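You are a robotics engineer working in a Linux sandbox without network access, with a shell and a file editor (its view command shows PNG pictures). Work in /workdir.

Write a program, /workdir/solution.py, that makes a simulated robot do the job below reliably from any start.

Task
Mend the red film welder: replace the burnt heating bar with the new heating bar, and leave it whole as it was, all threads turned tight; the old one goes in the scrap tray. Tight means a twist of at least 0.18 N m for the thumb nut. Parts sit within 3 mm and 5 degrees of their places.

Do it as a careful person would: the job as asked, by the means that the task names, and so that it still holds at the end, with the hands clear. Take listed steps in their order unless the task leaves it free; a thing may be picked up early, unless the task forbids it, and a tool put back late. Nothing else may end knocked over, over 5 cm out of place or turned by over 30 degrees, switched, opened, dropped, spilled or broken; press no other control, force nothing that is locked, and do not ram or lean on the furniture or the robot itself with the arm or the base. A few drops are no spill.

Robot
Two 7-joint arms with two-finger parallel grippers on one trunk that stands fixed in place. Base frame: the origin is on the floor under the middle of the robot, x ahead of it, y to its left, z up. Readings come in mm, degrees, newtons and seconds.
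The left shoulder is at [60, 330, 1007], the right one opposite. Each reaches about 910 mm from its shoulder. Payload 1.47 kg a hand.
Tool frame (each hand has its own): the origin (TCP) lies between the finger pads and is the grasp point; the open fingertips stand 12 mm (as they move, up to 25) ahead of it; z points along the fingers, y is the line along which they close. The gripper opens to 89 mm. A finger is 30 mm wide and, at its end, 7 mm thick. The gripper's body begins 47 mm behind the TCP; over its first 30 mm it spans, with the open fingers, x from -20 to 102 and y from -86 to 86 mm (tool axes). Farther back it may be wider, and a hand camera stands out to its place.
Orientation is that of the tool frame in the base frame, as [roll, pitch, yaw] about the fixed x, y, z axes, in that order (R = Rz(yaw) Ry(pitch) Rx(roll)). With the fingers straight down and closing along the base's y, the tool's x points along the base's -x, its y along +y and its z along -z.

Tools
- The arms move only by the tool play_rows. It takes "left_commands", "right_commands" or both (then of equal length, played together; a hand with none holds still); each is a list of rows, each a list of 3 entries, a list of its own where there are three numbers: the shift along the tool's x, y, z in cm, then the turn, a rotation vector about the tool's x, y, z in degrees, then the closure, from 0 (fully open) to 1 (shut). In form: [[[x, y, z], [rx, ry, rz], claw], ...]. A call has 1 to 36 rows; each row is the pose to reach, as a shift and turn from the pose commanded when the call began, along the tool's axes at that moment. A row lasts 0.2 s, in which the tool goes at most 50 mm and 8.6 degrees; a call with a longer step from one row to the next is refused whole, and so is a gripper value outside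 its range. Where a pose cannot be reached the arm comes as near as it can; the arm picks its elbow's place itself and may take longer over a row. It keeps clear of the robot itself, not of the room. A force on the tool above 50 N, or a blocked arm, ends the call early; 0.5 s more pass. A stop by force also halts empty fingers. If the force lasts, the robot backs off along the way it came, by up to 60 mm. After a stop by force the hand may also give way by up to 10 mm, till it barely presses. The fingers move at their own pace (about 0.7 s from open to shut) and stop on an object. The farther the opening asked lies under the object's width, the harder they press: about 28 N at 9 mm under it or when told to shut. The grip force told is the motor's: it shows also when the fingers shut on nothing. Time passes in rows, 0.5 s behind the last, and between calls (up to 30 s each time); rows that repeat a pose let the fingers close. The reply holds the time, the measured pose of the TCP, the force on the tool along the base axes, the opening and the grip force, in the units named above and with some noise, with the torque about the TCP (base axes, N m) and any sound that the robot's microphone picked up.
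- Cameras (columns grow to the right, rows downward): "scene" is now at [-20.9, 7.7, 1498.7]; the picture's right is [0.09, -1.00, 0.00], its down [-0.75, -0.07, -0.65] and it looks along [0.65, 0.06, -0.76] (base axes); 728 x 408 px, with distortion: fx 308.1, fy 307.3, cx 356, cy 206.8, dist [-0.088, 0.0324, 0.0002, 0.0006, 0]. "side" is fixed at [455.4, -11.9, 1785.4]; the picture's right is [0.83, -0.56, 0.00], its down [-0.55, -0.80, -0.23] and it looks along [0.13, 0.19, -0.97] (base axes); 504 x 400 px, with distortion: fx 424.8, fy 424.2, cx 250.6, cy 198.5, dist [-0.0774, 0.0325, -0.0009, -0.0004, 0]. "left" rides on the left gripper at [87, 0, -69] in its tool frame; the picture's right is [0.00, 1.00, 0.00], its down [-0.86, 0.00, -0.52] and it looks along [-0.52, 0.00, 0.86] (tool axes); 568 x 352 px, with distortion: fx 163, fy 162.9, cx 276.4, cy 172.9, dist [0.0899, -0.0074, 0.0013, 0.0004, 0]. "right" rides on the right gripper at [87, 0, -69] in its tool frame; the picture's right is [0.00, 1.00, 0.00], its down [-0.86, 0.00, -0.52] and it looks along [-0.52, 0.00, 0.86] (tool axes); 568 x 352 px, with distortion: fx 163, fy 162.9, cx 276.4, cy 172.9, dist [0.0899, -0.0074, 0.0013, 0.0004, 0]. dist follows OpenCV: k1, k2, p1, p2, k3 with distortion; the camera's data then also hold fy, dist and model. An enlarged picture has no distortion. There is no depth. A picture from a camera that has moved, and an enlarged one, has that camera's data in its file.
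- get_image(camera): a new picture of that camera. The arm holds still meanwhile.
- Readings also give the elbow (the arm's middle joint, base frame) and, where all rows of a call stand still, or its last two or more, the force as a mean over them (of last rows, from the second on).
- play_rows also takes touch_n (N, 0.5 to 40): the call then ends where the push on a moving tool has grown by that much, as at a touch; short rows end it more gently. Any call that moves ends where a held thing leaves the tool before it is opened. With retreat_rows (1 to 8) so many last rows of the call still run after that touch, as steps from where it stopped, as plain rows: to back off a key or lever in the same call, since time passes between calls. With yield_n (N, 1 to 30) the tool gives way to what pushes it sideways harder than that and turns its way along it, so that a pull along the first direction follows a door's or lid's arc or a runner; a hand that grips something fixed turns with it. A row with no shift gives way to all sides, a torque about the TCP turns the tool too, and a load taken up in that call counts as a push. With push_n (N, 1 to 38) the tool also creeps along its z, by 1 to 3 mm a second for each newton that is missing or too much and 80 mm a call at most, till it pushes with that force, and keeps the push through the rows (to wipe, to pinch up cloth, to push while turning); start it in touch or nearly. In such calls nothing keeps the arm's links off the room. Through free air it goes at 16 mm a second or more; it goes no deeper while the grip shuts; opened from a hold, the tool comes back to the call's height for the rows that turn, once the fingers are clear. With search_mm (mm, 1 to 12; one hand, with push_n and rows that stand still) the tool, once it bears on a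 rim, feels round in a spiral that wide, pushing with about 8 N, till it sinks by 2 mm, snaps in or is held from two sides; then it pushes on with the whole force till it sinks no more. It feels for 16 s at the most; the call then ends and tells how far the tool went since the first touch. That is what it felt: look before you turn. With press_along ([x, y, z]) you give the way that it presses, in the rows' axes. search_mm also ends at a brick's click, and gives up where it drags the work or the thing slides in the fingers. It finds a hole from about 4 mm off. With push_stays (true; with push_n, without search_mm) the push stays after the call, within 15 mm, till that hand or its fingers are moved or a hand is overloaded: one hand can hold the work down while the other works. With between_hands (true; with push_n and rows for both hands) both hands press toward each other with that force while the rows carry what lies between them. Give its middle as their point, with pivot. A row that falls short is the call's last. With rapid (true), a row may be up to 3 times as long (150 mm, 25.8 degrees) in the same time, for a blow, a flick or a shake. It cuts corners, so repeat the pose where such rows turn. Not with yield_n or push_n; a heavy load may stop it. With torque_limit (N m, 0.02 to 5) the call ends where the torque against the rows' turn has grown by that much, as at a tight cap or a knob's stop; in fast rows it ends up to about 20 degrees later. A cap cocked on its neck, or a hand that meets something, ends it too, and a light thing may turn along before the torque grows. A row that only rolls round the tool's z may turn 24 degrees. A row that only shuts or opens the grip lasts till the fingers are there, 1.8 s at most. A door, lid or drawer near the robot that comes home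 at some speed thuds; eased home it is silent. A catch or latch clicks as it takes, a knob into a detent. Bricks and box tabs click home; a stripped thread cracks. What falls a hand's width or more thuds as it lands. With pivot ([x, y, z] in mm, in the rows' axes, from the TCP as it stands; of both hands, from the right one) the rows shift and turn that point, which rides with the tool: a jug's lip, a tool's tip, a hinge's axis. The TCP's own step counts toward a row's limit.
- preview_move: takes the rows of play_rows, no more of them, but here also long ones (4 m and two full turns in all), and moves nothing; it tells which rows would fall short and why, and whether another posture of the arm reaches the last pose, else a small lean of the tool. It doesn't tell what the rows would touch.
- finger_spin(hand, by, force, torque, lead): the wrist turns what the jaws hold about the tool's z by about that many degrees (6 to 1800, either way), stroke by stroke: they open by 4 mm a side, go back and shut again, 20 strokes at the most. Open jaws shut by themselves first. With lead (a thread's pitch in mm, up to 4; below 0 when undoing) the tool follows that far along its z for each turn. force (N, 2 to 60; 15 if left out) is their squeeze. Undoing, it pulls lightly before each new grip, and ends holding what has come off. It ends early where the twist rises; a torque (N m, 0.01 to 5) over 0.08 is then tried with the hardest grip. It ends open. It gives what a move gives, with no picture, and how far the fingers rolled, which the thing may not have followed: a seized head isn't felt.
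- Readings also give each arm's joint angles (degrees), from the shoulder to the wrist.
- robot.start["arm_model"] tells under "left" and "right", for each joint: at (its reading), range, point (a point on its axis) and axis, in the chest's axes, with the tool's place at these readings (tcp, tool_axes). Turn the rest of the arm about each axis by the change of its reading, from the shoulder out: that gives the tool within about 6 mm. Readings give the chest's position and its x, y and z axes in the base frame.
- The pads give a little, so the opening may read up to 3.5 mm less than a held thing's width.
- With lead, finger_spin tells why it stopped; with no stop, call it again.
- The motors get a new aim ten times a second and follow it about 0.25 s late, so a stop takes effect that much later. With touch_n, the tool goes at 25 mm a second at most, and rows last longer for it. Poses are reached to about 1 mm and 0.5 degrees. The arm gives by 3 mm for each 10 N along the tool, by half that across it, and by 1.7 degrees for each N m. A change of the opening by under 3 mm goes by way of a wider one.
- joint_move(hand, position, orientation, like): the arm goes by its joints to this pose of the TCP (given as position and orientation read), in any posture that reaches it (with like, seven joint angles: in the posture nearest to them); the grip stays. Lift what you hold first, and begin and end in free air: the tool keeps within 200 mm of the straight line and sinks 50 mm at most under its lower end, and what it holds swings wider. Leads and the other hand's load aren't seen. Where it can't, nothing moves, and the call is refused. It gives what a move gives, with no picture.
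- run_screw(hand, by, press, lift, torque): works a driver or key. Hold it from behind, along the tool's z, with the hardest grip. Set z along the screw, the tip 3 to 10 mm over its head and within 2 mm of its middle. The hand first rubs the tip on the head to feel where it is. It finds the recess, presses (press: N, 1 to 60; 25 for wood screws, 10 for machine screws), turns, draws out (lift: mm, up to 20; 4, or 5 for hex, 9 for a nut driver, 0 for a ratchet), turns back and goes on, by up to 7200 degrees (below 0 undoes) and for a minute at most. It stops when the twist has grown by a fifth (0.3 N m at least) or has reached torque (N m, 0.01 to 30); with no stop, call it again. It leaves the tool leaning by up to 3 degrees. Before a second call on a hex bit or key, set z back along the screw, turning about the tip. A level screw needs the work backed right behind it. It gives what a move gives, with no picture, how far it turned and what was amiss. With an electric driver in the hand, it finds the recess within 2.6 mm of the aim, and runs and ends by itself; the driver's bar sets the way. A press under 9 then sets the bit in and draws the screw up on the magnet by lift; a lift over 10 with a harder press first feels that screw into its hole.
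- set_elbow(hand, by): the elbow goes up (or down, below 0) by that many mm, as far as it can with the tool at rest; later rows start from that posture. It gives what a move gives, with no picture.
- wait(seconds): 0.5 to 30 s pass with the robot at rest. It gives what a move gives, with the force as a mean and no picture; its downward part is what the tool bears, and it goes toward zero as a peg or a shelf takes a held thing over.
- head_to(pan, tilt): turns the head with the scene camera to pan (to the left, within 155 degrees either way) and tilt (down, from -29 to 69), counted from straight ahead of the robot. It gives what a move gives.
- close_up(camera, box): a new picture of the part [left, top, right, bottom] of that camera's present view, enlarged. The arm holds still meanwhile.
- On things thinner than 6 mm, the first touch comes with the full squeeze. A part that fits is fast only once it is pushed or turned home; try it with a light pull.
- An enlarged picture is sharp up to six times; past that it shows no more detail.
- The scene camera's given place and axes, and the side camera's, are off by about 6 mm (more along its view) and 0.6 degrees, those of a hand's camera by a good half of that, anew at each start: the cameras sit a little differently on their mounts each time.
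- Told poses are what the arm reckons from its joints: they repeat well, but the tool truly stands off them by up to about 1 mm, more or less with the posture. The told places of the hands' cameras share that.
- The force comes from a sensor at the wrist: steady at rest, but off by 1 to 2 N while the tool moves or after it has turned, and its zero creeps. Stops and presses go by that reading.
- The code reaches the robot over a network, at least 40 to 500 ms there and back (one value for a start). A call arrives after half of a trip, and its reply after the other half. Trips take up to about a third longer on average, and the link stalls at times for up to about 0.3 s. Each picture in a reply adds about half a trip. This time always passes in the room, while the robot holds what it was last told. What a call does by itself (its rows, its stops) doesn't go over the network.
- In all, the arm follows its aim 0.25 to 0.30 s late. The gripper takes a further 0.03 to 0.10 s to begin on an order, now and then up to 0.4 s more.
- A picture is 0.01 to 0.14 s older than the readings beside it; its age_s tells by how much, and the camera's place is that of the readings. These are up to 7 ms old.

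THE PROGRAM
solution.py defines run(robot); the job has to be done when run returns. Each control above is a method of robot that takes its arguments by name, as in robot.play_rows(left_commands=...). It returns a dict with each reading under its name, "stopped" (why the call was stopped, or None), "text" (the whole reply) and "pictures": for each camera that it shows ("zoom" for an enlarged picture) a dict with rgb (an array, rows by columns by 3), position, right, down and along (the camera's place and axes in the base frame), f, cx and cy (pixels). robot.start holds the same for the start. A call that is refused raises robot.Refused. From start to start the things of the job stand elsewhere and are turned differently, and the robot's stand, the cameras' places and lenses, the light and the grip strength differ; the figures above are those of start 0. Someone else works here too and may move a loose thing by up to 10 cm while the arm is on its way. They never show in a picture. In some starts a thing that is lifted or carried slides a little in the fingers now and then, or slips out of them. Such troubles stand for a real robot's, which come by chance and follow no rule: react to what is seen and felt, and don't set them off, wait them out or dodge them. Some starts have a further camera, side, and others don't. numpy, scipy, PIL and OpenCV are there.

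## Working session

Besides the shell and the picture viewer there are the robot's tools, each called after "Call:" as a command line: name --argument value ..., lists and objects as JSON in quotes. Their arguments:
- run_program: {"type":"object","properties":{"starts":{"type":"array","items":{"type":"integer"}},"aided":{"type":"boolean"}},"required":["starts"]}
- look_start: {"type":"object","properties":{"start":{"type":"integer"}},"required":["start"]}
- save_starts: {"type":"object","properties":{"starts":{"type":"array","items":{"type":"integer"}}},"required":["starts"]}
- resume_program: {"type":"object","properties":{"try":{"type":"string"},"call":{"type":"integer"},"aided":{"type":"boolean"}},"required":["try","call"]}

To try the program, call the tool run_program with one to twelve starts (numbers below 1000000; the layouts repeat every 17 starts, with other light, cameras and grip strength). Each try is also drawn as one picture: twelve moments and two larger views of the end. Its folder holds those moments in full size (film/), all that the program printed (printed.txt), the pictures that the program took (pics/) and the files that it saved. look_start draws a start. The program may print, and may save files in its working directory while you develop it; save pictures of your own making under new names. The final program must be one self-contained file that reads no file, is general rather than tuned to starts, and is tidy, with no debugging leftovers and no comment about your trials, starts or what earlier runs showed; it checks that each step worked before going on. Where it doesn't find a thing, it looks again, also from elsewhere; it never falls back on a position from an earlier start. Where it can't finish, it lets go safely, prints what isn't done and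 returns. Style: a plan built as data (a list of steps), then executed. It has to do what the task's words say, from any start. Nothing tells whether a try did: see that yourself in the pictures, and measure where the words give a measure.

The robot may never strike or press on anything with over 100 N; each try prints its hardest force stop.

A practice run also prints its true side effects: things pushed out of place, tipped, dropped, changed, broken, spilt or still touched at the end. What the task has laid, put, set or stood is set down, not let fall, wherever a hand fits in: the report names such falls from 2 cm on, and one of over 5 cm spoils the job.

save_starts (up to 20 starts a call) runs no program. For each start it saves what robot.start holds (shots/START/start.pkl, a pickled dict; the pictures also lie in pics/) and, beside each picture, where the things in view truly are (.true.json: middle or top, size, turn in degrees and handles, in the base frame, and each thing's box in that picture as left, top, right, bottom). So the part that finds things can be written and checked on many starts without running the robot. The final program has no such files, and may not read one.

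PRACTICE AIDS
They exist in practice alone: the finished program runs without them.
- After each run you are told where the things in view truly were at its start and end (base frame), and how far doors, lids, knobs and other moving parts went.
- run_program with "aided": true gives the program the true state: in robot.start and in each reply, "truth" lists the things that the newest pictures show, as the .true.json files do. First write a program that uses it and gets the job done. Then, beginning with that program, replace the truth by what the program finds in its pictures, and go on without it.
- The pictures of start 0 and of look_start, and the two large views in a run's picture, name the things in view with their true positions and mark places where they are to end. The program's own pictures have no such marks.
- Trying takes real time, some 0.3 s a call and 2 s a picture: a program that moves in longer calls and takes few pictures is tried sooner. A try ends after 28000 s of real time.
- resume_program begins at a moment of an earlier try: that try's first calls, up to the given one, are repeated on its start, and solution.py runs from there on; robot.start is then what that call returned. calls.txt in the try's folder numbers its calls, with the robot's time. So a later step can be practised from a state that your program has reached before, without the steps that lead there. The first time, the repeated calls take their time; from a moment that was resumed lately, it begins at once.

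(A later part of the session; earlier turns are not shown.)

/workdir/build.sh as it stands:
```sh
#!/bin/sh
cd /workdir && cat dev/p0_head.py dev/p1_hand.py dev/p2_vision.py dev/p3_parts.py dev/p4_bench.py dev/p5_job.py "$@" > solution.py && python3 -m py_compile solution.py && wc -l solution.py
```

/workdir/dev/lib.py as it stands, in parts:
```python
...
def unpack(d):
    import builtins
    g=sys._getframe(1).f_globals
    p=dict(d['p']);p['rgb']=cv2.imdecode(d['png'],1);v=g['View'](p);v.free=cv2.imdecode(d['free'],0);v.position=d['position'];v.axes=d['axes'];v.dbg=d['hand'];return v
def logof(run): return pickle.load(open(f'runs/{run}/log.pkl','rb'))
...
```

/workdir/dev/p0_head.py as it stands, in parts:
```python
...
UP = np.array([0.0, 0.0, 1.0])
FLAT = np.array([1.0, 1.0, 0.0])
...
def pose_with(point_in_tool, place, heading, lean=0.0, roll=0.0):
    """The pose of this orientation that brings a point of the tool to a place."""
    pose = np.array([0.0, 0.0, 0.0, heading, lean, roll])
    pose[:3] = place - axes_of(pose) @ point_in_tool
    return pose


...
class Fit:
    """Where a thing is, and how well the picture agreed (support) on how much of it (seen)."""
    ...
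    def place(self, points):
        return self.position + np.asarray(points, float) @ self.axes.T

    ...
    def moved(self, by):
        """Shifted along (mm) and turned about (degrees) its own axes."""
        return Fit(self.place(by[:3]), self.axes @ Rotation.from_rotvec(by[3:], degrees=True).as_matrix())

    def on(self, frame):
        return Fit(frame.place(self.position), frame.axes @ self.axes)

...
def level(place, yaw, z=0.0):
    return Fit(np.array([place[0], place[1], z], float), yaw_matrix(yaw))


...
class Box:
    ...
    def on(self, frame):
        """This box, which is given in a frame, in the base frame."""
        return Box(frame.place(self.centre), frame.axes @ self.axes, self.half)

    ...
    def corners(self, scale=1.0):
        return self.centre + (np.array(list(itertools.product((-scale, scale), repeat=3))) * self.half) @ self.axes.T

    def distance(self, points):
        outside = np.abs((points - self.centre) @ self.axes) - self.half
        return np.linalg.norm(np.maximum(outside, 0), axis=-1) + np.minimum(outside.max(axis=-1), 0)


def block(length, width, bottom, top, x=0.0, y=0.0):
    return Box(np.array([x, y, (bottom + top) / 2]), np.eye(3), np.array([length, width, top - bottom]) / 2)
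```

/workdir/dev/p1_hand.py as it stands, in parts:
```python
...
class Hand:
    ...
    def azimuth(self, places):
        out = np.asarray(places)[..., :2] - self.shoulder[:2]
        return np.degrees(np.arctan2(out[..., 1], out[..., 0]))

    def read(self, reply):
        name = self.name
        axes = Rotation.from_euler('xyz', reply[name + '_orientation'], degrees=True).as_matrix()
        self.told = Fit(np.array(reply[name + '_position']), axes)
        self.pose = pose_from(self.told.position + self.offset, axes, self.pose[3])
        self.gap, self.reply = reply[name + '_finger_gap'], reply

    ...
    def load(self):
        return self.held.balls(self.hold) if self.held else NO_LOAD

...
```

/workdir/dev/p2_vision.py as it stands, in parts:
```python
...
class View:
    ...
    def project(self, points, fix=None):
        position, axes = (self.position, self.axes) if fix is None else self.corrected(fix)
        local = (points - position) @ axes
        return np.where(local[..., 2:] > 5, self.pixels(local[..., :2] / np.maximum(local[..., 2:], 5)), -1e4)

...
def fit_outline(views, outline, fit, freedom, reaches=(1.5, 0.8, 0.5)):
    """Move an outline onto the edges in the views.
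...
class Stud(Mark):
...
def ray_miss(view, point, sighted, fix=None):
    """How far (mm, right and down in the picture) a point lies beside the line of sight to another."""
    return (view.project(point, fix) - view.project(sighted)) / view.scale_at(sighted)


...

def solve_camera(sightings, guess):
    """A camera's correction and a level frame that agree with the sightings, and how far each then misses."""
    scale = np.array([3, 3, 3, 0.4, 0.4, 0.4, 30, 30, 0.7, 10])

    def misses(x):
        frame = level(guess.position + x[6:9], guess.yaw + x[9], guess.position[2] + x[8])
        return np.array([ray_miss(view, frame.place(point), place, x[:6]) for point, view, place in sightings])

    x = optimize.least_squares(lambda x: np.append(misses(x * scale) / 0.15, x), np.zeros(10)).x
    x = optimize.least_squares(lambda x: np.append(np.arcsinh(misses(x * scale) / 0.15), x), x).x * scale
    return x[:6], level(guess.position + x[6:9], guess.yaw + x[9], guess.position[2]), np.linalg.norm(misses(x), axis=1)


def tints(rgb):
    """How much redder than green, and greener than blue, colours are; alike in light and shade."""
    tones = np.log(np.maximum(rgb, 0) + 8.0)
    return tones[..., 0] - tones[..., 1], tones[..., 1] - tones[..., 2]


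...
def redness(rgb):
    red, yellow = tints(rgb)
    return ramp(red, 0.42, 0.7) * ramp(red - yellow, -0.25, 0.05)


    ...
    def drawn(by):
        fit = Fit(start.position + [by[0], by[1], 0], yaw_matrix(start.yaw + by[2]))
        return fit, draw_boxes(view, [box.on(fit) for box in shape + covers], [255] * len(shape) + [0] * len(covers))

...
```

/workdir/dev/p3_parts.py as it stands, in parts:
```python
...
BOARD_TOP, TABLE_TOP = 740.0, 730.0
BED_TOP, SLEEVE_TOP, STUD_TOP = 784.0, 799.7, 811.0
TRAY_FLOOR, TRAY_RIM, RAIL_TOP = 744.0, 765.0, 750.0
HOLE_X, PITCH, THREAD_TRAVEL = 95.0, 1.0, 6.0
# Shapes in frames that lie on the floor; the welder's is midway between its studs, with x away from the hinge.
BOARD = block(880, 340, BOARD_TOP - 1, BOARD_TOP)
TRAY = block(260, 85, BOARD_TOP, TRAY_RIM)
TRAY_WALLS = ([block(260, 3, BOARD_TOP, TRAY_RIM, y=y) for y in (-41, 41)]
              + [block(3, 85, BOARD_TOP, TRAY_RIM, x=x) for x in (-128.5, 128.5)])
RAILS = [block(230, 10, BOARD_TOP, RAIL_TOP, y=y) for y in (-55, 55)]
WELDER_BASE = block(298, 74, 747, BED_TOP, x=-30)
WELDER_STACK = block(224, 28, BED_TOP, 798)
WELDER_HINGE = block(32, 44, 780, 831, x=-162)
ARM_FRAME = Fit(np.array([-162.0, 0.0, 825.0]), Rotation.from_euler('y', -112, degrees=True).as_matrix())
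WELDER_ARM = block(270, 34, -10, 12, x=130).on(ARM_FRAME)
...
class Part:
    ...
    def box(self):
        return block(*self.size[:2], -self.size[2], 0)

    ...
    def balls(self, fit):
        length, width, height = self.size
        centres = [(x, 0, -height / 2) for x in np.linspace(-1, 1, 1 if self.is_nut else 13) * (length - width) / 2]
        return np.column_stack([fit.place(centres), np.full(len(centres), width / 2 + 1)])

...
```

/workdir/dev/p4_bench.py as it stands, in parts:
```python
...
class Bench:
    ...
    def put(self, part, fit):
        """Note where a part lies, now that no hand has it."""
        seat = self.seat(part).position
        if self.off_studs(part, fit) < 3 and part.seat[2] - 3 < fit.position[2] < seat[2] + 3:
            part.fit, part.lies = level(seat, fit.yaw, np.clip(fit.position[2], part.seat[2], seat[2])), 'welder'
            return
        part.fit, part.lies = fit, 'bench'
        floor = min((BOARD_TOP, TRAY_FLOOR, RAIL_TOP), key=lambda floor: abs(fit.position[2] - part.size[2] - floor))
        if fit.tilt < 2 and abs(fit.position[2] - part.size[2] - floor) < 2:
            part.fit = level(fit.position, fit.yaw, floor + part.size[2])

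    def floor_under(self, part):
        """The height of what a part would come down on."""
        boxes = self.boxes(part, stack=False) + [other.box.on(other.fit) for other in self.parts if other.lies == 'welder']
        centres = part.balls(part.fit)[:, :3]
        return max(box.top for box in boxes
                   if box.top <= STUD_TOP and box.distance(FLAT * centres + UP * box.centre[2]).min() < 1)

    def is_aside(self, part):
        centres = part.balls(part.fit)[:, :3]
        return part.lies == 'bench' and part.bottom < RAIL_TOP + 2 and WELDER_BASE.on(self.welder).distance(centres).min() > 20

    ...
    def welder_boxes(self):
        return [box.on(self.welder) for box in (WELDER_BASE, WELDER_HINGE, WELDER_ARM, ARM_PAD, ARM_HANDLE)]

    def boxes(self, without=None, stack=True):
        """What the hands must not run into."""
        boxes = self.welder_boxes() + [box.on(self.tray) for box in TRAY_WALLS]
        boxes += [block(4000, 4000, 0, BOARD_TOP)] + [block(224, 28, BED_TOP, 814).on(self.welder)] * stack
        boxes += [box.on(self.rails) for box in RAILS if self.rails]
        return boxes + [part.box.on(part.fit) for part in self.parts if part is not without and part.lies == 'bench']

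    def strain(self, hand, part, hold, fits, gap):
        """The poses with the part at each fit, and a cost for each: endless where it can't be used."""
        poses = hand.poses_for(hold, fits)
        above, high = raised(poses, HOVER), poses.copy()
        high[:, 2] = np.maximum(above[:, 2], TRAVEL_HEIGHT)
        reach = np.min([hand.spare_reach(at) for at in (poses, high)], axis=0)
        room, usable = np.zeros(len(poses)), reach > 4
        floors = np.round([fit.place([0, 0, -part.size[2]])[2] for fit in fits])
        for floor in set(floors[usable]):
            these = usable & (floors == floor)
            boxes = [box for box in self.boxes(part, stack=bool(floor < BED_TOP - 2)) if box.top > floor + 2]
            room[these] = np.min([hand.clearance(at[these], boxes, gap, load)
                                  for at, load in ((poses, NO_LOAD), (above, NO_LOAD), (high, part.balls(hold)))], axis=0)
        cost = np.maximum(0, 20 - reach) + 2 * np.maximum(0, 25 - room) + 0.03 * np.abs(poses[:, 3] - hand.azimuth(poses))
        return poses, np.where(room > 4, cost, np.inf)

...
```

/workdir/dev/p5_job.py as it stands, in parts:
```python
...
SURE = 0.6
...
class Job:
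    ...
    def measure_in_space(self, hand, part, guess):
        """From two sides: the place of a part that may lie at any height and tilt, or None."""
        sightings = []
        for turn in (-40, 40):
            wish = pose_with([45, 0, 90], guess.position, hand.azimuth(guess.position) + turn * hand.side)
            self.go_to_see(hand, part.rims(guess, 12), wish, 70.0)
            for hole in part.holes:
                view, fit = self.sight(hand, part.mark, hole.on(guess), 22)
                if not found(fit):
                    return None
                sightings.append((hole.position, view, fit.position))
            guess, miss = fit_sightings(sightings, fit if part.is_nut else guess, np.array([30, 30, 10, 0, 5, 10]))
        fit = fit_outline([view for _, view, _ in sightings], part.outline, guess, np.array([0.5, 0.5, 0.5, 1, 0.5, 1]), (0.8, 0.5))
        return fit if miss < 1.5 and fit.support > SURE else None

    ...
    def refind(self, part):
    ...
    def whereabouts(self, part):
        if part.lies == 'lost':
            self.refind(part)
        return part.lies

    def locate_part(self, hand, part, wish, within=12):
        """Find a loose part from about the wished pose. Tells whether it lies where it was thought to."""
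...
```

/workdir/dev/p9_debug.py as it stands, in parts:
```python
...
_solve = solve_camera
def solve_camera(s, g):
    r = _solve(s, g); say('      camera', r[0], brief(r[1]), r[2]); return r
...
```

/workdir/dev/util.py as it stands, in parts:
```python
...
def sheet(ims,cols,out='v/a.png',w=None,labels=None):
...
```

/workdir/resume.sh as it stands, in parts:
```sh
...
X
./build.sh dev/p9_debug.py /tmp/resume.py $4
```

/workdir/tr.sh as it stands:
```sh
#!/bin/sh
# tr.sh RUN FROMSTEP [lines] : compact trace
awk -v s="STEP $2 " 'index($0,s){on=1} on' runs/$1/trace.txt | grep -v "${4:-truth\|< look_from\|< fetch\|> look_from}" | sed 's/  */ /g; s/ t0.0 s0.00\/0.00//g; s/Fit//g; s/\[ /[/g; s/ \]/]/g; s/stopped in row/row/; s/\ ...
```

```bash
cd /workdir; cat > dev/ed.py <<'E'
def sub(path, old, new, count=1):
    s=open(path).read()
    assert s.count(old)>=1, (path, old[:60])
    open(path,'w').write(s.replace(old,new,count))
def cut(path, a, b, new):
    s=open(path).read(); i=s.index(a); j=s.index(b,i) if b else len(s)
    open(path,'w').write(s[:i]+new+s[j:])
G='dev/p0_head.py'; H='dev/p1_hand.py'; V='dev/p2_vision.py'; P='dev/p3_parts.py'; B='dev/p4_bench.py'; J='dev/p5_job.py'; D='dev/p9_debug.py'
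E
./py <<'E'
from dev.ed import *
cut(B,"        part.fit, part.lies = fit, 'bench'\n","    def is_aside(",'''        part.fit, part.lies = fit, 'bench'
        flat = level(fit.position, fit.yaw, self.floor_under(part) + part.size[2])
        if fit.tilt < 2.5 and abs(fit.position[2] - flat.position[2]) < 3:
            part.fit = flat

    def floor_under(self, part):
        """The height of what a part would come down on."""
        boxes = self.boxes(part, stack=False)
        boxes += [other.box.on(other.fit) for other in self.parts if other.lies == 'welder']
        centres = FLAT * part.balls(part.fit)[:, :3]
        return max(box.top for box in boxes if box.top < STUD_TOP - 1 and box.distance(centres + UP * box.centre[2]).min() < 5)

''')
cut(B,"        boxes = self.welder_boxes() + [box.on(self.tray)","    def strain(",'''        boxes = [GROUND] + self.welder_boxes() + [box.on(self.tray) for box in TRAY_SHELL]
        boxes += [box.on(self.welder) for box in STUDS + [STACK_WITH_NUTS] * stack]
        boxes += [box.on(self.rails) for box in RAILS if self.rails]
        return boxes + [part.box.on(part.fit) for part in self.parts
                        if part is not without and (part.lies == 'bench' or part.lies == 'welder' and part.is_nut)]

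''')
sub(P,"TRAY_WALLS = ([block(260, 3,","TRAY_SHELL = ([block(260, 85, BOARD_TOP, TRAY_FLOOR)] + [block(260, 3,")
sub(P,"BOARD = block(880","GROUND = block(4000, 4000, 0, BOARD_TOP)\nBOARD = block(880")
sub(P,"WELDER_HINGE =","STACK_WITH_NUTS = block(224, 28, BED_TOP, 814)\nSTUDS = [block(6, 6, BED_TOP, STUD_TOP, x=x) for x in (-HOLE_X, HOLE_X)]\nWELDER_HINGE =")
cut(V,"def solve_camera(","def tints(",'''def solve_camera(sightings, guess):
    """A camera's correction and a thing's frame that agree with the sightings, and how far each then misses."""
    scale = np.array([3, 3, 3, 0.4, 0.4, 0.4, 30, 30, 0.7, 10])

    def misses(x):
        frame = guess.moved([*x[6:9], 0, 0, x[9]])
        return np.array([ray_miss(view, frame.place(point), place, x[:6]) for point, view, place in sightings])

    x = optimize.least_squares(lambda x: np.append(misses(x * scale) / 0.15, x), np.zeros(10)).x
    x = optimize.least_squares(lambda x: np.append(np.arcsinh(misses(x * scale) / 0.15), x), x).x * scale
    return x[:6], guess.moved([*x[6:8], 0, 0, 0, x[9]]), np.linalg.norm(misses(x), axis=1)


''')
sub(J,"""            self.refind(part)
            marks, frame = [(part""","""            if not self.locate_part(hand, part, pose_with([45, 0, 90], part.fit.position, hand.azimuth(part.fit.position)), 20):
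                return
            marks, frame = [(part""")
sub(J,"return fit if miss < 1.5 and fit.support > SURE else None","return guess if miss < (1.5 if hand.calibrated else 4) else None")
sub(J,"""        fit = fit_outline([view for _, view, _ in sightings], part.outline, guess, np.array([0.5, 0.5, 0.5, 1, 0.5, 1]), (0.8, 0.5))
""","")
E
./build.sh dev/p9_debug.py; time ./mocks.sh 1 3 4 5 7 8 10 11
```

```text
2004 solution.py
===== 3 The welder is mended.   t=917 cpu 44 relays 3 cal 2 [('l', 0, 210), ('l', 20, 140)]
===== 5 The welder is mended.   t=707 cpu 44 relays 2 cal 2 [('l', 0, 185), ('l', 0, 270)]
===== 8 The welder is mended.   t=719 cpu 53 relays 3 cal 2 [('l', 0, 195), ('l', 0, 270)]
===== 11 The welder is mended.   t=833 cpu 34 relays 0 cal 1 [('l', 0, 200), ('l', 20, 140)]
===== 1 The welder is mended.   t=724 cpu 27 relays 0 cal 2 [('l', 0, 210), ('r', 0, 270)]
===== 4 The welder is mended.   t=734 cpu 70 relays 2 cal 2 [('r', 0, 185), ('r', 0, 270)]
===== 7 The welder is mended.   t=933 cpu 58 relays 3 cal 2 [('l', 0, 205), ('l', 20, 130)]
===== 10 The welder is mended.   t=1017 cpu 91 relays 3 cal 2 [('l', 0, 225), ('l', 32, 110)]
real	4m7.305s
user	6m54.018s
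sys	0m6.141s
```

```bash
cd /workdir; ./build.sh dev/p9_debug.py; ls runs | tail -3; grep -c . solution.py
```

```text
2004 solution.py
014_start6
014_start9
015_start0
1687
```

Call:
run_program --starts '[0,9,13,2,6,1]' --aided true

```text
start 0: the program ran to its end; ended at 745 s after 302 calls; force stops 0; side effects: none; picture: runs/016_start0/film.png
truly, at the start (base frame, mm): red film welder middle [615.0, 63.0, 785.0], turned -90.0 degrees; new heating bar middle [691.0, -177.0, 754.0], turned -90.0 degrees; bar cover middle [615.0, 33.0, 796.0], turned -90.0 degrees; thumb nut middle [615.0, 128.0, 807.0], turned -90.0 degrees; thumb nut middle [616.0, -62.0, 807.0], turned -90.0 degrees; burnt heating bar middle [615.0, 33.0, 788.0], turned -90.0 degrees; scrap tray top [556.0, 368.0, 744.0], turned -90.0 degrees; film welder arm middle [615.0, 250.0, 962.0], turned to 112.0 degrees (shut 0.0, open 112.0); scrap tray middle [556.0, 368.0, 752.0], turned -90.0 degrees; welder repair board middle [661.0, 108.0, 740.0], turned -90.0 degrees
truly, at the end (base frame, mm): red film welder middle [614.0, 63.0, 785.0], turned -90.0 degrees; new heating bar middle [614.0, 33.0, 788.0], turned -90.0 degrees; bar cover middle [614.0, 33.0, 796.0], turned -90.0 degrees; thumb nut middle [614.0, 128.0, 807.0], turned -52.0 degrees; thumb nut middle [614.0, -62.0, 807.0], turned 35.0 degrees; burnt heating bar middle [553.0, 367.0, 748.0], turned 89.0 degrees; scrap tray top [556.0, 368.0, 744.0], turned -90.0 degrees; film welder arm middle [614.0, 251.0, 962.0], turned to 112.0 degrees (shut 0.0, open 112.0); scrap tray middle [556.0, 368.0, 752.0], turned -90.0 degrees
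truly, parts that move: film welder arm turns from 0 (shut) to 112 (open) degrees: 112 at the start, 112 to 112 on the way, 112 at the end
The welder is mended.
t=745

start 9: the program ran to its end; ended at 679 s after 312 calls; force stops 0; side effects: none; picture: runs/016_start9/film.png
truly, at the start (base frame, mm): red film welder middle [467.0, -360.0, 785.0], turned -136.0 degrees; new heating bar middle [409.0, -613.0, 754.0], turned -133.0 degrees; bar cover middle [445.0, -381.0, 796.0], turned -136.0 degrees; thumb nut middle [514.0, -315.0, 807.0], turned -136.0 degrees; thumb nut middle [377.0, -446.0, 807.0], turned -136.0 degrees; burnt heating bar middle [445.0, -381.0, 788.0], turned -136.0 degrees; scrap tray top [706.0, -370.0, 744.0], turned 48.0 degrees; film welder arm middle [603.0, -230.0, 962.0], turned to 112.0 degrees (shut 0.0, open 112.0); welder repair board middle [579.0, -383.0, 740.0], turned -133.0 degrees
truly, at the end (base frame, mm): red film welder middle [467.0, -360.0, 785.0], turned -136.0 degrees; new heating bar middle [445.0, -380.0, 788.0], turned -136.0 degrees; bar cover middle [446.0, -380.0, 796.0], turned -136.0 degrees; thumb nut middle [514.0, -315.0, 807.0], turned -38.0 degrees; thumb nut middle [376.0, -446.0, 807.0], turned -71.0 degrees; burnt heating bar middle [704.0, -369.0, 748.0], turned -132.0 degrees; scrap tray top [706.0, -370.0, 744.0], turned 48.0 degrees; film welder arm middle [603.0, -230.0, 962.0], turned to 112.0 degrees (shut 0.0, open 112.0); welder repair board middle [580.0, -383.0, 740.0], turned -133.0 degrees
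truly, parts that move: film welder arm turns from 0 (shut) to 112 (open) degrees: 112 at the start, 112 to 112 on the way, 112 at the end
The welder is mended.
t=679

start 13: the program ran to its end; ended at 487 s after 182 calls; force stops 0; side effects: none; picture: runs/016_start13/film.png
truly, at the start (base frame, mm): red film welder middle [736.0, 215.0, 785.0], turned -96.0 degrees; new heating bar middle [723.0, -97.0, 754.0], turned -90.0 degrees; bar cover middle [733.0, 185.0, 796.0], turned -96.0 degrees; thumb nut middle [744.0, 280.0, 807.0], turned -96.0 degrees; thumb nut middle [723.0, 91.0, 807.0], turned -96.0 degrees; burnt heating bar middle [733.0, 185.0, 788.0], turned -96.0 degrees; scrap tray top [587.0, 447.0, 744.0], turned -90.0 degrees; film welder arm middle [757.0, 402.0, 962.0], turned to 112.0 degrees (shut 0.0, open 112.0); scrap tray middle [587.0, 447.0, 752.0], turned -90.0 degrees; welder repair board middle [693.0, 188.0, 740.0], turned -90.0 degrees
truly, at the end (base frame, mm): red film welder middle [737.0, 215.0, 785.0], turned -96.0 degrees; new heating bar middle [734.0, 185.0, 788.0], turned -96.0 degrees; bar cover middle [645.0, 171.0, 744.0], turned -93.0 degrees; thumb nut middle [578.0, -91.0, 747.0], turned -120.0 degrees; thumb nut middle [698.0, 569.0, 747.0], turned -60.0 degrees; burnt heating bar middle [585.0, 445.0, 748.0], turned 89.0 degrees; scrap tray top [587.0, 447.0, 744.0], turned -90.0 degrees; scrap tray middle [587.0, 447.0, 752.0], turned -90.0 degrees
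truly, parts that move: film welder arm turns from 0 (shut) to 112 (open) degrees: 112 at the start, 112 to 112 on the way, 112 at the end
take off the bar cover: the bar cover slipped out of the fingers
fit the bar cover: the bar cover is out of reach
fit the bar cover: the bar cover is out of reach
fit the bar cover: the bar cover is out of reach
fit the bar cover: the bar cover is out of reach
fit the bar cover: the bar cover is out of reach
fit the bar cover: the bar cover is out of reach
Not done: fit the bar cover; screw on the thumb nut at the hinge; screw on the outer thumb nut; take the hands clear
t=487

start 2: the program ran to its end; ended at 151 s after 101 calls; force stops 0; side effects: none; picture: runs/016_start2/film.png
truly, at the start (base frame, mm): red film welder middle [741.0, 171.0, 785.0], turned -76.0 degrees; new heating bar middle [705.0, -103.0, 754.0], turned -92.0 degrees; bar cover middle [748.0, 142.0, 796.0], turned -76.0 degrees; thumb nut middle [726.0, 235.0, 807.0], turned -76.0 degrees; thumb nut middle [770.0, 50.0, 807.0], turned -76.0 degrees; burnt heating bar middle [748.0, 142.0, 788.0], turned -76.0 degrees; scrap tray top [586.0, 445.0, 744.0], turned -92.0 degrees
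truly, at the end (base frame, mm): red film welder middle [741.0, 172.0, 785.0], turned -76.0 degrees; new heating bar middle [705.0, -103.0, 754.0], turned -92.0 degrees; bar cover middle [748.0, 143.0, 796.0], turned -76.0 degrees; thumb nut middle [725.0, 235.0, 807.0], turned -76.0 degrees; thumb nut middle [771.0, 51.0, 807.0], turned -76.0 degrees; burnt heating bar middle [748.0, 143.0, 788.0], turned -76.0 degrees; scrap tray top [586.0, 445.0, 744.0], turned -92.0 degrees; scrap tray middle [586.0, 445.0, 752.0], turned -92.0 degrees; film welder arm middle [695.0, 355.0, 962.0], turned to 112.0 degrees (shut 0.0, open 112.0)
truly, parts that move: film welder arm turns from 0 (shut) to 112 (open) degrees: 112 at the start, 111.9 to 112 on the way, 112 at the end
look closely at the welder: the pictures of the left camera do not agree
look closely at the welder: the pictures of the left camera do not agree
look closely at the welder: the pictures of the left camera do not agree
look closely at the welder: the pictures of the left camera do not agree
look closely at the welder: the pictures of the left camera do not agree
look closely at the welder: the pictures of the left camera do not agree
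Not done: look closely at the welder; take off the outer thumb nut; take off the thumb nut at the hinge; take off the bar cover; put the burnt heating bar in the scrap tray; fit the new heating bar; fit the bar cover; screw on the thumb nut at the hinge; screw on the outer thumb nut; take the hands clear
t=150

start 6: the program ran to its end; ended at 610 s after 294 calls; force stops 0; side effects: none; picture: runs/016_start6/film.png
truly, at the start (base frame, mm): red film welder middle [720.0, 234.0, 785.0], turned -102.0 degrees; new heating bar middle [727.0, -174.0, 754.0], turned -91.0 degrees; bar cover middle [713.0, 205.0, 796.0], turned -102.0 degrees; thumb nut middle [734.0, 298.0, 807.0], turned -102.0 degrees; thumb nut middle [693.0, 112.0, 807.0], turned -102.0 degrees; burnt heating bar middle [713.0, 205.0, 788.0], turned -102.0 degrees; scrap tray top [598.0, 372.0, 744.0], turned -91.0 degrees; scrap tray middle [598.0, 372.0, 752.0], turned -91.0 degrees; welder repair board middle [700.0, 111.0, 740.0], turned -91.0 degrees; film welder arm middle [760.0, 417.0, 962.0], turned to 112.0 degrees (shut 0.0, open 112.0)
truly, at the end (base frame, mm): red film welder middle [720.0, 234.0, 785.0], turned -102.0 degrees; new heating bar middle [727.0, -174.0, 754.0], turned -91.0 degrees; bar cover middle [610.0, 7.0, 750.0], turned -91.0 degrees; thumb nut middle [631.0, -41.0, 749.0], turned 79.0 degrees; thumb nut middle [642.0, 34.0, 747.0], turned -32.0 degrees; burnt heating bar middle [713.0, 205.0, 788.0], turned -102.0 degrees; scrap tray top [598.0, 372.0, 744.0], turned -91.0 degrees; scrap tray middle [598.0, 372.0, 752.0], turned -91.0 degrees
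truly, parts that move: film welder arm turns from 0 (shut) to 112 (open) degrees: 112 at the start, 112 to 112 on the way, 112 at the end
take off the bar cover: the bar cover slipped out of the fingers
take off the bar cover: the bar cover is not to be seen
take off the bar cover: the bar cover is not to be seen
take off the bar cover: the bar cover is not to be seen
take off the bar cover: the bar cover is not to be seen
take off the bar cover: the bar cover is not to be seen
Not done: take off the bar cover; put the burnt heating bar in the scrap tray; fit the new heating bar; fit the bar cover; screw on the thumb nut at the hinge; screw on the outer thumb nut; take the hands clear
t=610

start 1: the program ran to its end; ended at 702 s after 332 calls; force stops 0; side effects: none; picture: runs/016_start1/film.png
truly, at the start (base frame, mm): red film welder middle [623.0, -5.0, 785.0], turned -97.0 degrees; new heating bar middle [714.0, -244.0, 754.0], turned -88.0 degrees; bar cover middle [619.0, -35.0, 796.0], turned -97.0 degrees; thumb nut middle [631.0, 59.0, 807.0], turned -97.0 degrees; thumb nut middle [607.0, -129.0, 807.0], turned -97.0 degrees; burnt heating bar middle [619.0, -35.0, 788.0], turned -97.0 degrees; scrap tray top [559.0, 296.0, 744.0], turned -88.0 degrees; film welder arm middle [646.0, 181.0, 962.0], turned to 112.0 degrees (shut 0.0, open 112.0); scrap tray middle [559.0, 296.0, 752.0], turned -88.0 degrees; welder repair board middle [673.0, 40.0, 740.0], turned -88.0 degrees
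truly, at the end (base frame, mm): red film welder middle [622.0, -5.0, 785.0], turned -97.0 degrees; new heating bar middle [618.0, -34.0, 788.0], turned -97.0 degrees; bar cover middle [618.0, -36.0, 796.0], turned -97.0 degrees; thumb nut middle [630.0, 59.0, 807.0], turned 0.0 degrees; thumb nut middle [606.0, -129.0, 807.0], turned -6.0 degrees; burnt heating bar middle [557.0, 299.0, 748.0], turned -88.0 degrees; scrap tray top [559.0, 296.0, 744.0], turned -88.0 degrees; scrap tray middle [559.0, 296.0, 752.0], turned -88.0 degrees
truly, parts that move: film welder arm turns from 0 (shut) to 112 (open) degrees: 112 at the start, 112 to 112 on the way, 112 at the end
The welder is mended.
t=702
```

```bash
cd /workdir; ./tr.sh 016_start0 8 200 "truth\|< look_from\|< fetch\|> look_from\|find \|measure\|sightings\|plan_" | awk '/STEP 9/{exit} {print}' | sed -n 8,90p | cut -c1-170
```

```text
 451.7 < locate_part -> True 
 451.7 > take [left, thumb nut at the hinge, [525.01 29.46 766.88 -164.34 -0. 0.], 44]
 453.8 c198 l n2 [524.8, 28.1, 806.5] [-179.7, 0.2, -164.2] g43.9/0 F [1.2, 0.4, 0.1]
 456.2 c199 l n8 {'touch_n': 6.0} [524.5, 28.5, 766.4] [-179.9, -0.4, -164.2] g43.9/0 F [0.5, 0.4, 0.3]
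 457.9 c200 l n2 [524.6, 28.2, 766.9] [-179.8, -0.3, -164.2] g26.7/28 F [0.36, 0.29, 0.35]
 457.9 > lift [left, thumb nut at the hinge, ([-0. 0. 12.8] y15.0)]
 460.4 c201 l n8 [525.2, 29.1, 798.7] [-179.8, -0.3, -164.2] g26.7/28 F [0.4, 0.1, -0.2]
 461.5 c202 l n1 [524.5, 29.2, 806.6] [-179.9, -0.4, -164.2] g26.7/28 F [0.7, 0.5, -0.1]
 461.5 < pick -> True 
 461.5 > locate_welder [left, [thumb nut at the hinge], [613.99 129.22 855.8 -74.88 0. 0.]]
 465.2 c203 l n14 [632.8, 133.5, 880.5] [180.0, 0.1, -75.0] g26.7/28 F [-1.2, -0.8, -0.6]
 468.1 c206 l n3 [613.7, 127.8, 852.9] [179.9, 0.1, -75.1] g26.7/28 F [-1.2, -0.4, -0.6]
 469.8 c207 l n4 [613.4, 128.1, 839.1] [180.0, 0.1, -75.1] g26.7/28 F [-1.2, -0.8, -0.8]
 469.8 > slide_on [left, [613.8 129. 831.93 -75.05 0.01 0.]]
 472.4 c208 l n11 {'touch_n': 3.0} [613.6, 127.8, 832.6] [179.9, 0.1, -75.1] g26.7/28 F [-0.2, -0.7, 0.2] T [0.0, -0.02, -0.02] STOP row 8 (left hand): the force on the t
 472.4 < slide_on -> True 
 472.4 > release [left, ([613.7 128.85 820.] y-89.8 t0.1 s0.00/0.00)]
 474.6 c210 l n2 [613.4, 128.6, 832.5] [179.9, 0.1, -75.1] g39.9/0 F [-0.23, -0.35, 0.07]
 476.1 c211 l n3 [613.7, 129.0, 872.8] [180.0, 0.1, -75.1] g39.9/0 F [-0.1, 0.3, -0.1]
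 476.1 > run_down [thumb nut at the hinge]
 476.1 > grip_on_stud [thumb nut at the hinge, -1]
 476.1 > locate_welder [left, [thumb nut at the hinge], [613.7 128.85 872.8 45.04 0. 0.]]
 479.9 c212 l n10 [613.0, 128.6, 872.6] [179.9, -0.1, 45.3] g60.1/0 F [-0.6, -0.7, 0.1]
 479.9 > take [left, thumb nut at the hinge, [613.59 129.02 832.8 45.21 0. 0.], 42.00]
 481.9 c214 l n2 [613.5, 128.4, 872.7] [179.9, -0.1, 45.2] g41.9/0 F [-0.4, -0.2, -0.2]
 484.6 c215 l n9 {'touch_n': 6.0} [613.6, 128.9, 832.5] [-180.0, -0.1, 45.2] g41.9/0 F [-0.1, 0.2, 0.3]
 486.1 c216 l n2 [613.8, 128.7, 832.9] [179.9, -0.1, 45.2] g26.7/28 F [-0.08, 0.12, 0.4]
 486.1 < grip_on_stud -> [left, 0, -155, 60] cpu 1.2
 490.4 c217 l n17 {'torque_limit': 0.16} [613.5, 128.4, 832.5] [-180.0, -0.2, -135.2] g26.7/28 F [1.9, 0.0, 3.0]
 494.1 c218 l n11 [613.6, 128.4, 832.2] [-179.9, 0.2, 45.4] g27.1/28 F [0.25, -0.5, -0.08]
 498.4 c219 l n17 {'torque_limit': 0.16} [613.7, 128.5, 831.7] [179.9, 0.0, -135.0] g27.1/28 F [1.6, 0.6, 3.1]
 502.3 c220 l n11 [613.8, 128.6, 831.3] [-180.0, 0.3, 45.2] g27.1/28 F [-0.26, -0.25, -0.2]
 506.5 c221 l n17 {'torque_limit': 0.16} [613.5, 128.1, 830.9] [179.9, -0.1, -135.1] g27.1/28 F [1.0, 0.3, 3.4]
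 510.7 c222 l n11 [613.7, 128.3, 831.2] [179.9, 0.0, 45.3] g27.1/28 F [-0.32, 0.24, 0.26]
 515.1 c223 l n17 {'torque_limit': 0.16} [613.7, 128.2, 830.9] [179.9, -0.2, -135.2] g27.1/29 F [1.3, 1.2, 3.6]
 518.9 c224 l n11 [613.8, 128.4, 830.6] [179.9, 0.0, 45.1] g27.1/28 F [0.77, -0.32, -0.07]
 523.2 c225 l n17 {'torque_limit': 0.16} [613.5, 128.1, 830.5] [179.9, -0.2, -135.0] g27.1/28 F [1.4, 0.6, 3.5]
 527.0 c226 l n11 [613.5, 128.1, 830.3] [179.9, 0.0, 45.0] g27.1/28 F [-0.34, -0.04, 0.16]
 531.3 c227 l n17 {'torque_limit': 0.16} [613.7, 128.5, 829.6] [179.9, -0.1, -134.9] g27.1/28 F [1.3, 0.9, 1.3]
 535.2 c228 l n11 [613.6, 128.3, 829.7] [179.9, 0.0, 45.2] g27.1/28 F [0.01, 0.02, 0.4]
 539.5 c229 l n17 {'torque_limit': 0.16} [613.7, 128.4, 829.4] [179.8, -0.2, -134.7] g27.1/28 F [2.2, -0.1, 0.3]
 543.2 c230 l n11 [613.7, 128.6, 829.2] [179.6, 0.1, 45.1] g27.1/28 F [0.14, -0.94, 0.54]
 547.5 c231 l n17 {'torque_limit': 0.16} [613.3, 128.0, 828.9] [179.9, 0.0, -134.7] g27.1/28 F [2.3, 0.5, 0.5]
 551.3 c232 l n11 [613.5, 128.3, 828.8] [179.9, 0.3, 45.1] g26.7/28 F [0.32, 0.17, 0.05]
 555.8 c233 l n17 {'torque_limit': 0.16} [613.5, 128.3, 828.5] [179.9, -0.2, -135.0] g26.7/28 F [1.8, 0.9, 0.4]
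 559.8 c234 l n11 [613.7, 128.5, 828.5] [179.9, 0.0, 45.2] g27.1/28 F [-0.5, 0.26, 0.14]
 564.1 c235 l n17 {'torque_limit': 0.16} [613.5, 127.9, 828.3] [179.9, -0.1, -135.3] g26.7/28 F [1.6, 0.6, 3.6]
 567.9 c236 l n11 [613.6, 128.0, 827.9] [179.7, 0.0, 45.4] g27.1/28 F [0.19, 0.04, 0.01]
 572.3 c237 l n17 {'torque_limit': 0.16} [613.7, 128.5, 827.3] [179.9, -0.2, -135.1] g27.1/28 F [1.6, 0.7, 0.8]
 576.0 c238 l n11 [613.9, 128.6, 826.6] [-179.9, -0.1, 45.4] g27.1/28 F [0.12, 0.57, -0.1]
 580.3 c239 l n17 {'torque_limit': 0.16} [613.2, 128.1, 826.3] [179.8, -0.3, -134.8] g27.1/28 F [2.0, -0.4, 0.8]
 584.0 c240 l n11 [613.4, 128.5, 826.5] [179.7, 0.2, 45.3] g27.1/28 F [-0.23, -0.29, 0.61]
 585.6 c241 l n17 {'torque_limit': 0.16} [613.4, 128.4, 826.4] [179.8, 0.0, 28.8] g26.7/28 F [-0.7, 0.1, 0.4] T [0.05, -0.03, -0.13] STOP row 4 (left hand): the torque gr
 585.6 > tighten [[left, 0, -155, 60], thumb nut at the hinge]
 587.0 c242 l n2 [613.5, 128.4, 826.5] [179.8, 0.0, 29.5] g43.2/0 F [-0.18, 0.05, 0.0]
 590.3 c244 l n5 [612.8, 128.4, 827.5] [179.7, 0.1, -0.4] g27.1/28 F [-0.45, -0.05, -0.27]
 592.3 c245 l n15 {'torque_limit': 0.34} [612.8, 128.3, 827.4] [-180.0, 0.1, -7.9] g27.1/28 F [0.4, -0.4, -0.2] T [0.11, -0.1, -0.19] STOP row 4 (left hand): the torque g
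 592.3 < tighten -> True 
 593.8 c246 l n2 [612.7, 128.4, 827.4] [179.9, 0.2, -7.6] g43.2/0 F [-0.21, 0.02, 0.13]
 595.2 c247 l n3 [612.8, 128.6, 866.9] [-180.0, 0.1, -7.6] g43.2/0 F [-0.1, 0.2, 0.3]
 595.2 < run_down -> left cpu 1.6
 597.1 c248 l n5 [600.8, 149.7, 903.9] [-180.0, -0.1, -59.7] g70.3/0 F [0.1, 0.2, 0.3]
 600.5 c250 l n7 [570.3, 113.2, 904.3] [179.9, -0.1, 20.1] g70.3/0 F [-0.2, -0.1, 0.1]
```

```bash
cd /workdir; ./tr.sh 016_start2 1 45 "truth\|< look_from\|> look_from\| c[0-9]"
```

```text
 9.1 STEP 1 call 10
 9.1 > prepare []
 9.1 < plan_strokes [outer thumb nut, [left, right]] -> [left, 26, -82, 38] 
 9.1 > calibrate [left, outer thumb nut]
 9.1 > refind_welder [left]
 [771.61 25.75 784.]], 170]
 22.8 #9 find_welder [., [740.88 140.71 0.], 150, -75.03] -> ([742.64 163.97 0.] y-76.6 t0.0 s0.82/0.75) 
 26.1 #10 find [([720.61 256.38 814.] y103.4), 20] -> ([721.68 272.79 814.05] y119.3 t0.0 s0.23/1.00) 
 28.9 #11 find [([720.61 256.38 814.] y103.4), 20] -> ([732.73 246.52 815.38] y116.2 t0.0 s0.26/1.00) 
 31.8 #12 find [([720.61 256.38 814.] y103.4), 20] -> ([730.86 243.41 815.43] y127.2 t0.0 s0.25/1.00) 
 34.2 #13 find [([720.61 256.38 814.] y103.4), 20] -> ([703.74 249.13 813.94] y119.4 t0.0 s0.21/1.00) 
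 36.9 #14 find [([720.61 256.38 814.] y103.4), 20] -> ([728.12 237.48 816.66] y119.9 t0.0 s0.30/1.00) 
 39.1 #15 find [([720.61 256.38 814.] y103.4), 20] -> ([727.97 249.25 813.79] y101.4 t0.0 s0.37/1.00) 
 39.1 #16 find [([764.67 71.55 814.] y-76.6), 20] -> ([768.41 71.94 813.67] y-78.8 t0.0 s0.35/1.00) 
 39.1 ! calibrate the pictures of the left camera do not agree
 39.1 ! prepare the pictures of the left camera do not agree
 39.1 > recover []
 39.1 STEP 1 call 25
 39.1 > prepare []
 39.1 < plan_strokes [outer thumb nut, [left, right]] -> [left, 26, -85, 45] 
 39.1 > calibrate [left, outer thumb nut]
 39.1 > refind_welder [left]
 [770.24 48.21 784.]], 170]
 43.1 #17 find_welder [., [742.64 163.97 0.], 150, -76.59] -> ([742.28 166.74 0.] y-76.8 t0.0 s0.78/0.75) 
 46.3 #18 find [([720.61 259.24 814.] y103.2), 20] -> ([719.7 278.82 815.12] y118.2 t0.0 s0.22/1.00) 
 49.2 #19 find [([720.61 259.24 814.] y103.2), 20] -> ([731.9 246.63 814.07] y113.8 t0.0 s0.27/1.00) 
 52.0 #20 find [([720.61 259.24 814.] y103.2), 20] -> ([715.98 273.87 815.49] y114.7 t0.0 s0.27/1.00) 
 54.3 #21 find [([720.61 259.24 814.] y103.2), 20] -> ([710.36 276.31 815.36] y99.3 t0.0 s0.23/1.00) 
 57.0 #22 find [([720.61 259.24 814.] y103.2), 20] -> ([734.53 250. 814.09] y111.6 t0.0 s0.27/1.00) 
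 59.2 #23 find [([720.61 259.24 814.] y103.2), 20] -> ([725.06 247.87 811.1] y116.6 t0.0 s0.38/1.00) 
 59.2 #24 find [([763.95 74.25 814.] y-76.8), 20] -> ([768.4 72.77 814.02] y-73.0 t0.0 s0.37/1.00) 
 59.2 ! calibrate the pictures of the left camera do not agree
 59.2 ! prepare the pictures of the left camera do not agree
 59.2 > recover []
 59.2 STEP 1 call 40
 59.2 > prepare []
 59.2 < plan_strokes [outer thumb nut, [left, right]] -> [left, 20, -80, 40] 
 59.2 > calibrate [left, outer thumb nut]
 59.2 > refind_welder [left]
 [769.42 50.88 784.]], 170]
 63.2 #25 find_welder [., [742.28 166.74 0.], 150, -76.82] -> ([741.21 169.12 0.] y-76.8 t0.0 s0.78/0.75) 
 66.5 #26 find [([719.49 261.61 814.] y103.2), 20] -> ([719.21 280.36 815.34] y118.4 t0.0 s0.25/1.00) 
 69.4 #27 find [([719.49 261.61 814.] y103.2), 20] -> ([731.03 246.8 814.6] y113.4 t0.0 s0.27/0.94) 
 72.4 #28 find [([719.49 261.61 814.] y103.2), 20] -> ([716.53 276.75 816.3] y119.1 t0.0 s0.23/1.00) 
 74.7 #29 find [([719.49 261.61 814.] y103.2), 20] -> ([701.48 271.22 813.07] y117.8 t0.0 s0.22/1.00) 
```

```bash
cd /workdir; ./tr.sh 016_start2 0 14 "truth\|< look_from\|> look_from"; ./py <<'E'
from dev.lib import *
load('p0_head','p2_vision','p1_hand','p3_parts')
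L=logof('016_start2')
ims=[]
for i in (9,17):
    v=unpack(L[i][2][0]); r=L[i][3]; f=Fit(r[1],r[2])
    im=drawn(v,scale=1)
    for fit,c in ((f,(0,255,0)),(level((748,142),-76),(0,255,255))):
        for b in (WELDER_BASE,WELDER_ARM,WELDER_STACK):
            cv2.polylines(im,[cv2.convexHull(v.project(b.on(fit).corners()).astype(np.int32))],True,c,1)
    ims+= [im, np.dstack([(redness(v.rgb)*255).astype(np.uint8)]*3)]
sheet(ims,2)
E
```

```text
 0.0 STEP 0 call 2
 0.0 > survey []
 0.0 > draw_back []
 5.5 c3 l n18 [299.6, 480.1, 1059.7] [-179.8, 0.2, -90.3] g88.8/0 F [-0.1, -0.3, -0.3]
 9.1 c4 r n9 [301.2, -479.8, 1059.8] [179.8, -0.1, 90.3] g88.8/0 F [1.2, -0.3, -1.1]
 9.1 > find_furniture []
 9.1 #0 find_welder [., [662.42 177.71 1504.], 650] -> ([743.31 142.53 0.] y-75.3 t0.0 s0.81/1.00) 
 9.1 #1 find_board [., [743.31 142.53 0.]] -> ([670.7 184.32 0.] y89.0 t0.0 s0.90/1.00) 
 9.1 #2 find_welder [., [743.31 142.53 0.], 60, -75.30] -> ([740.88 140.71 0.] y-75.0 t0.0 s0.81/1.00) 
 9.1 #3 find_board [., [743.31 142.53 0.]] -> ([671.08 183.4 0.] y89.0 t0.0 s0.88/1.00) 
 9.1 #4 find_tray [., [671.08 183.4 0.], 450] -> ([576.42 443.44 0.] y87.9 t0.0 s0.85/1.00) 
 9.1 < find_furniture -> . cpu 1.7
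 9.1 > scene_guesses [new heating bar, 750.00]
 9.1 #5 search_part [., new heating bar, [671.08 183.4 0.], 440, 758.00] -> [([700.26 -103.53 757.03] y89.1 t0.0 s0.91/1.00), ([700.11 -103.5 757.2] y89.1 t0.0 s0.90/1.00), ([683.53 37.87 75
```

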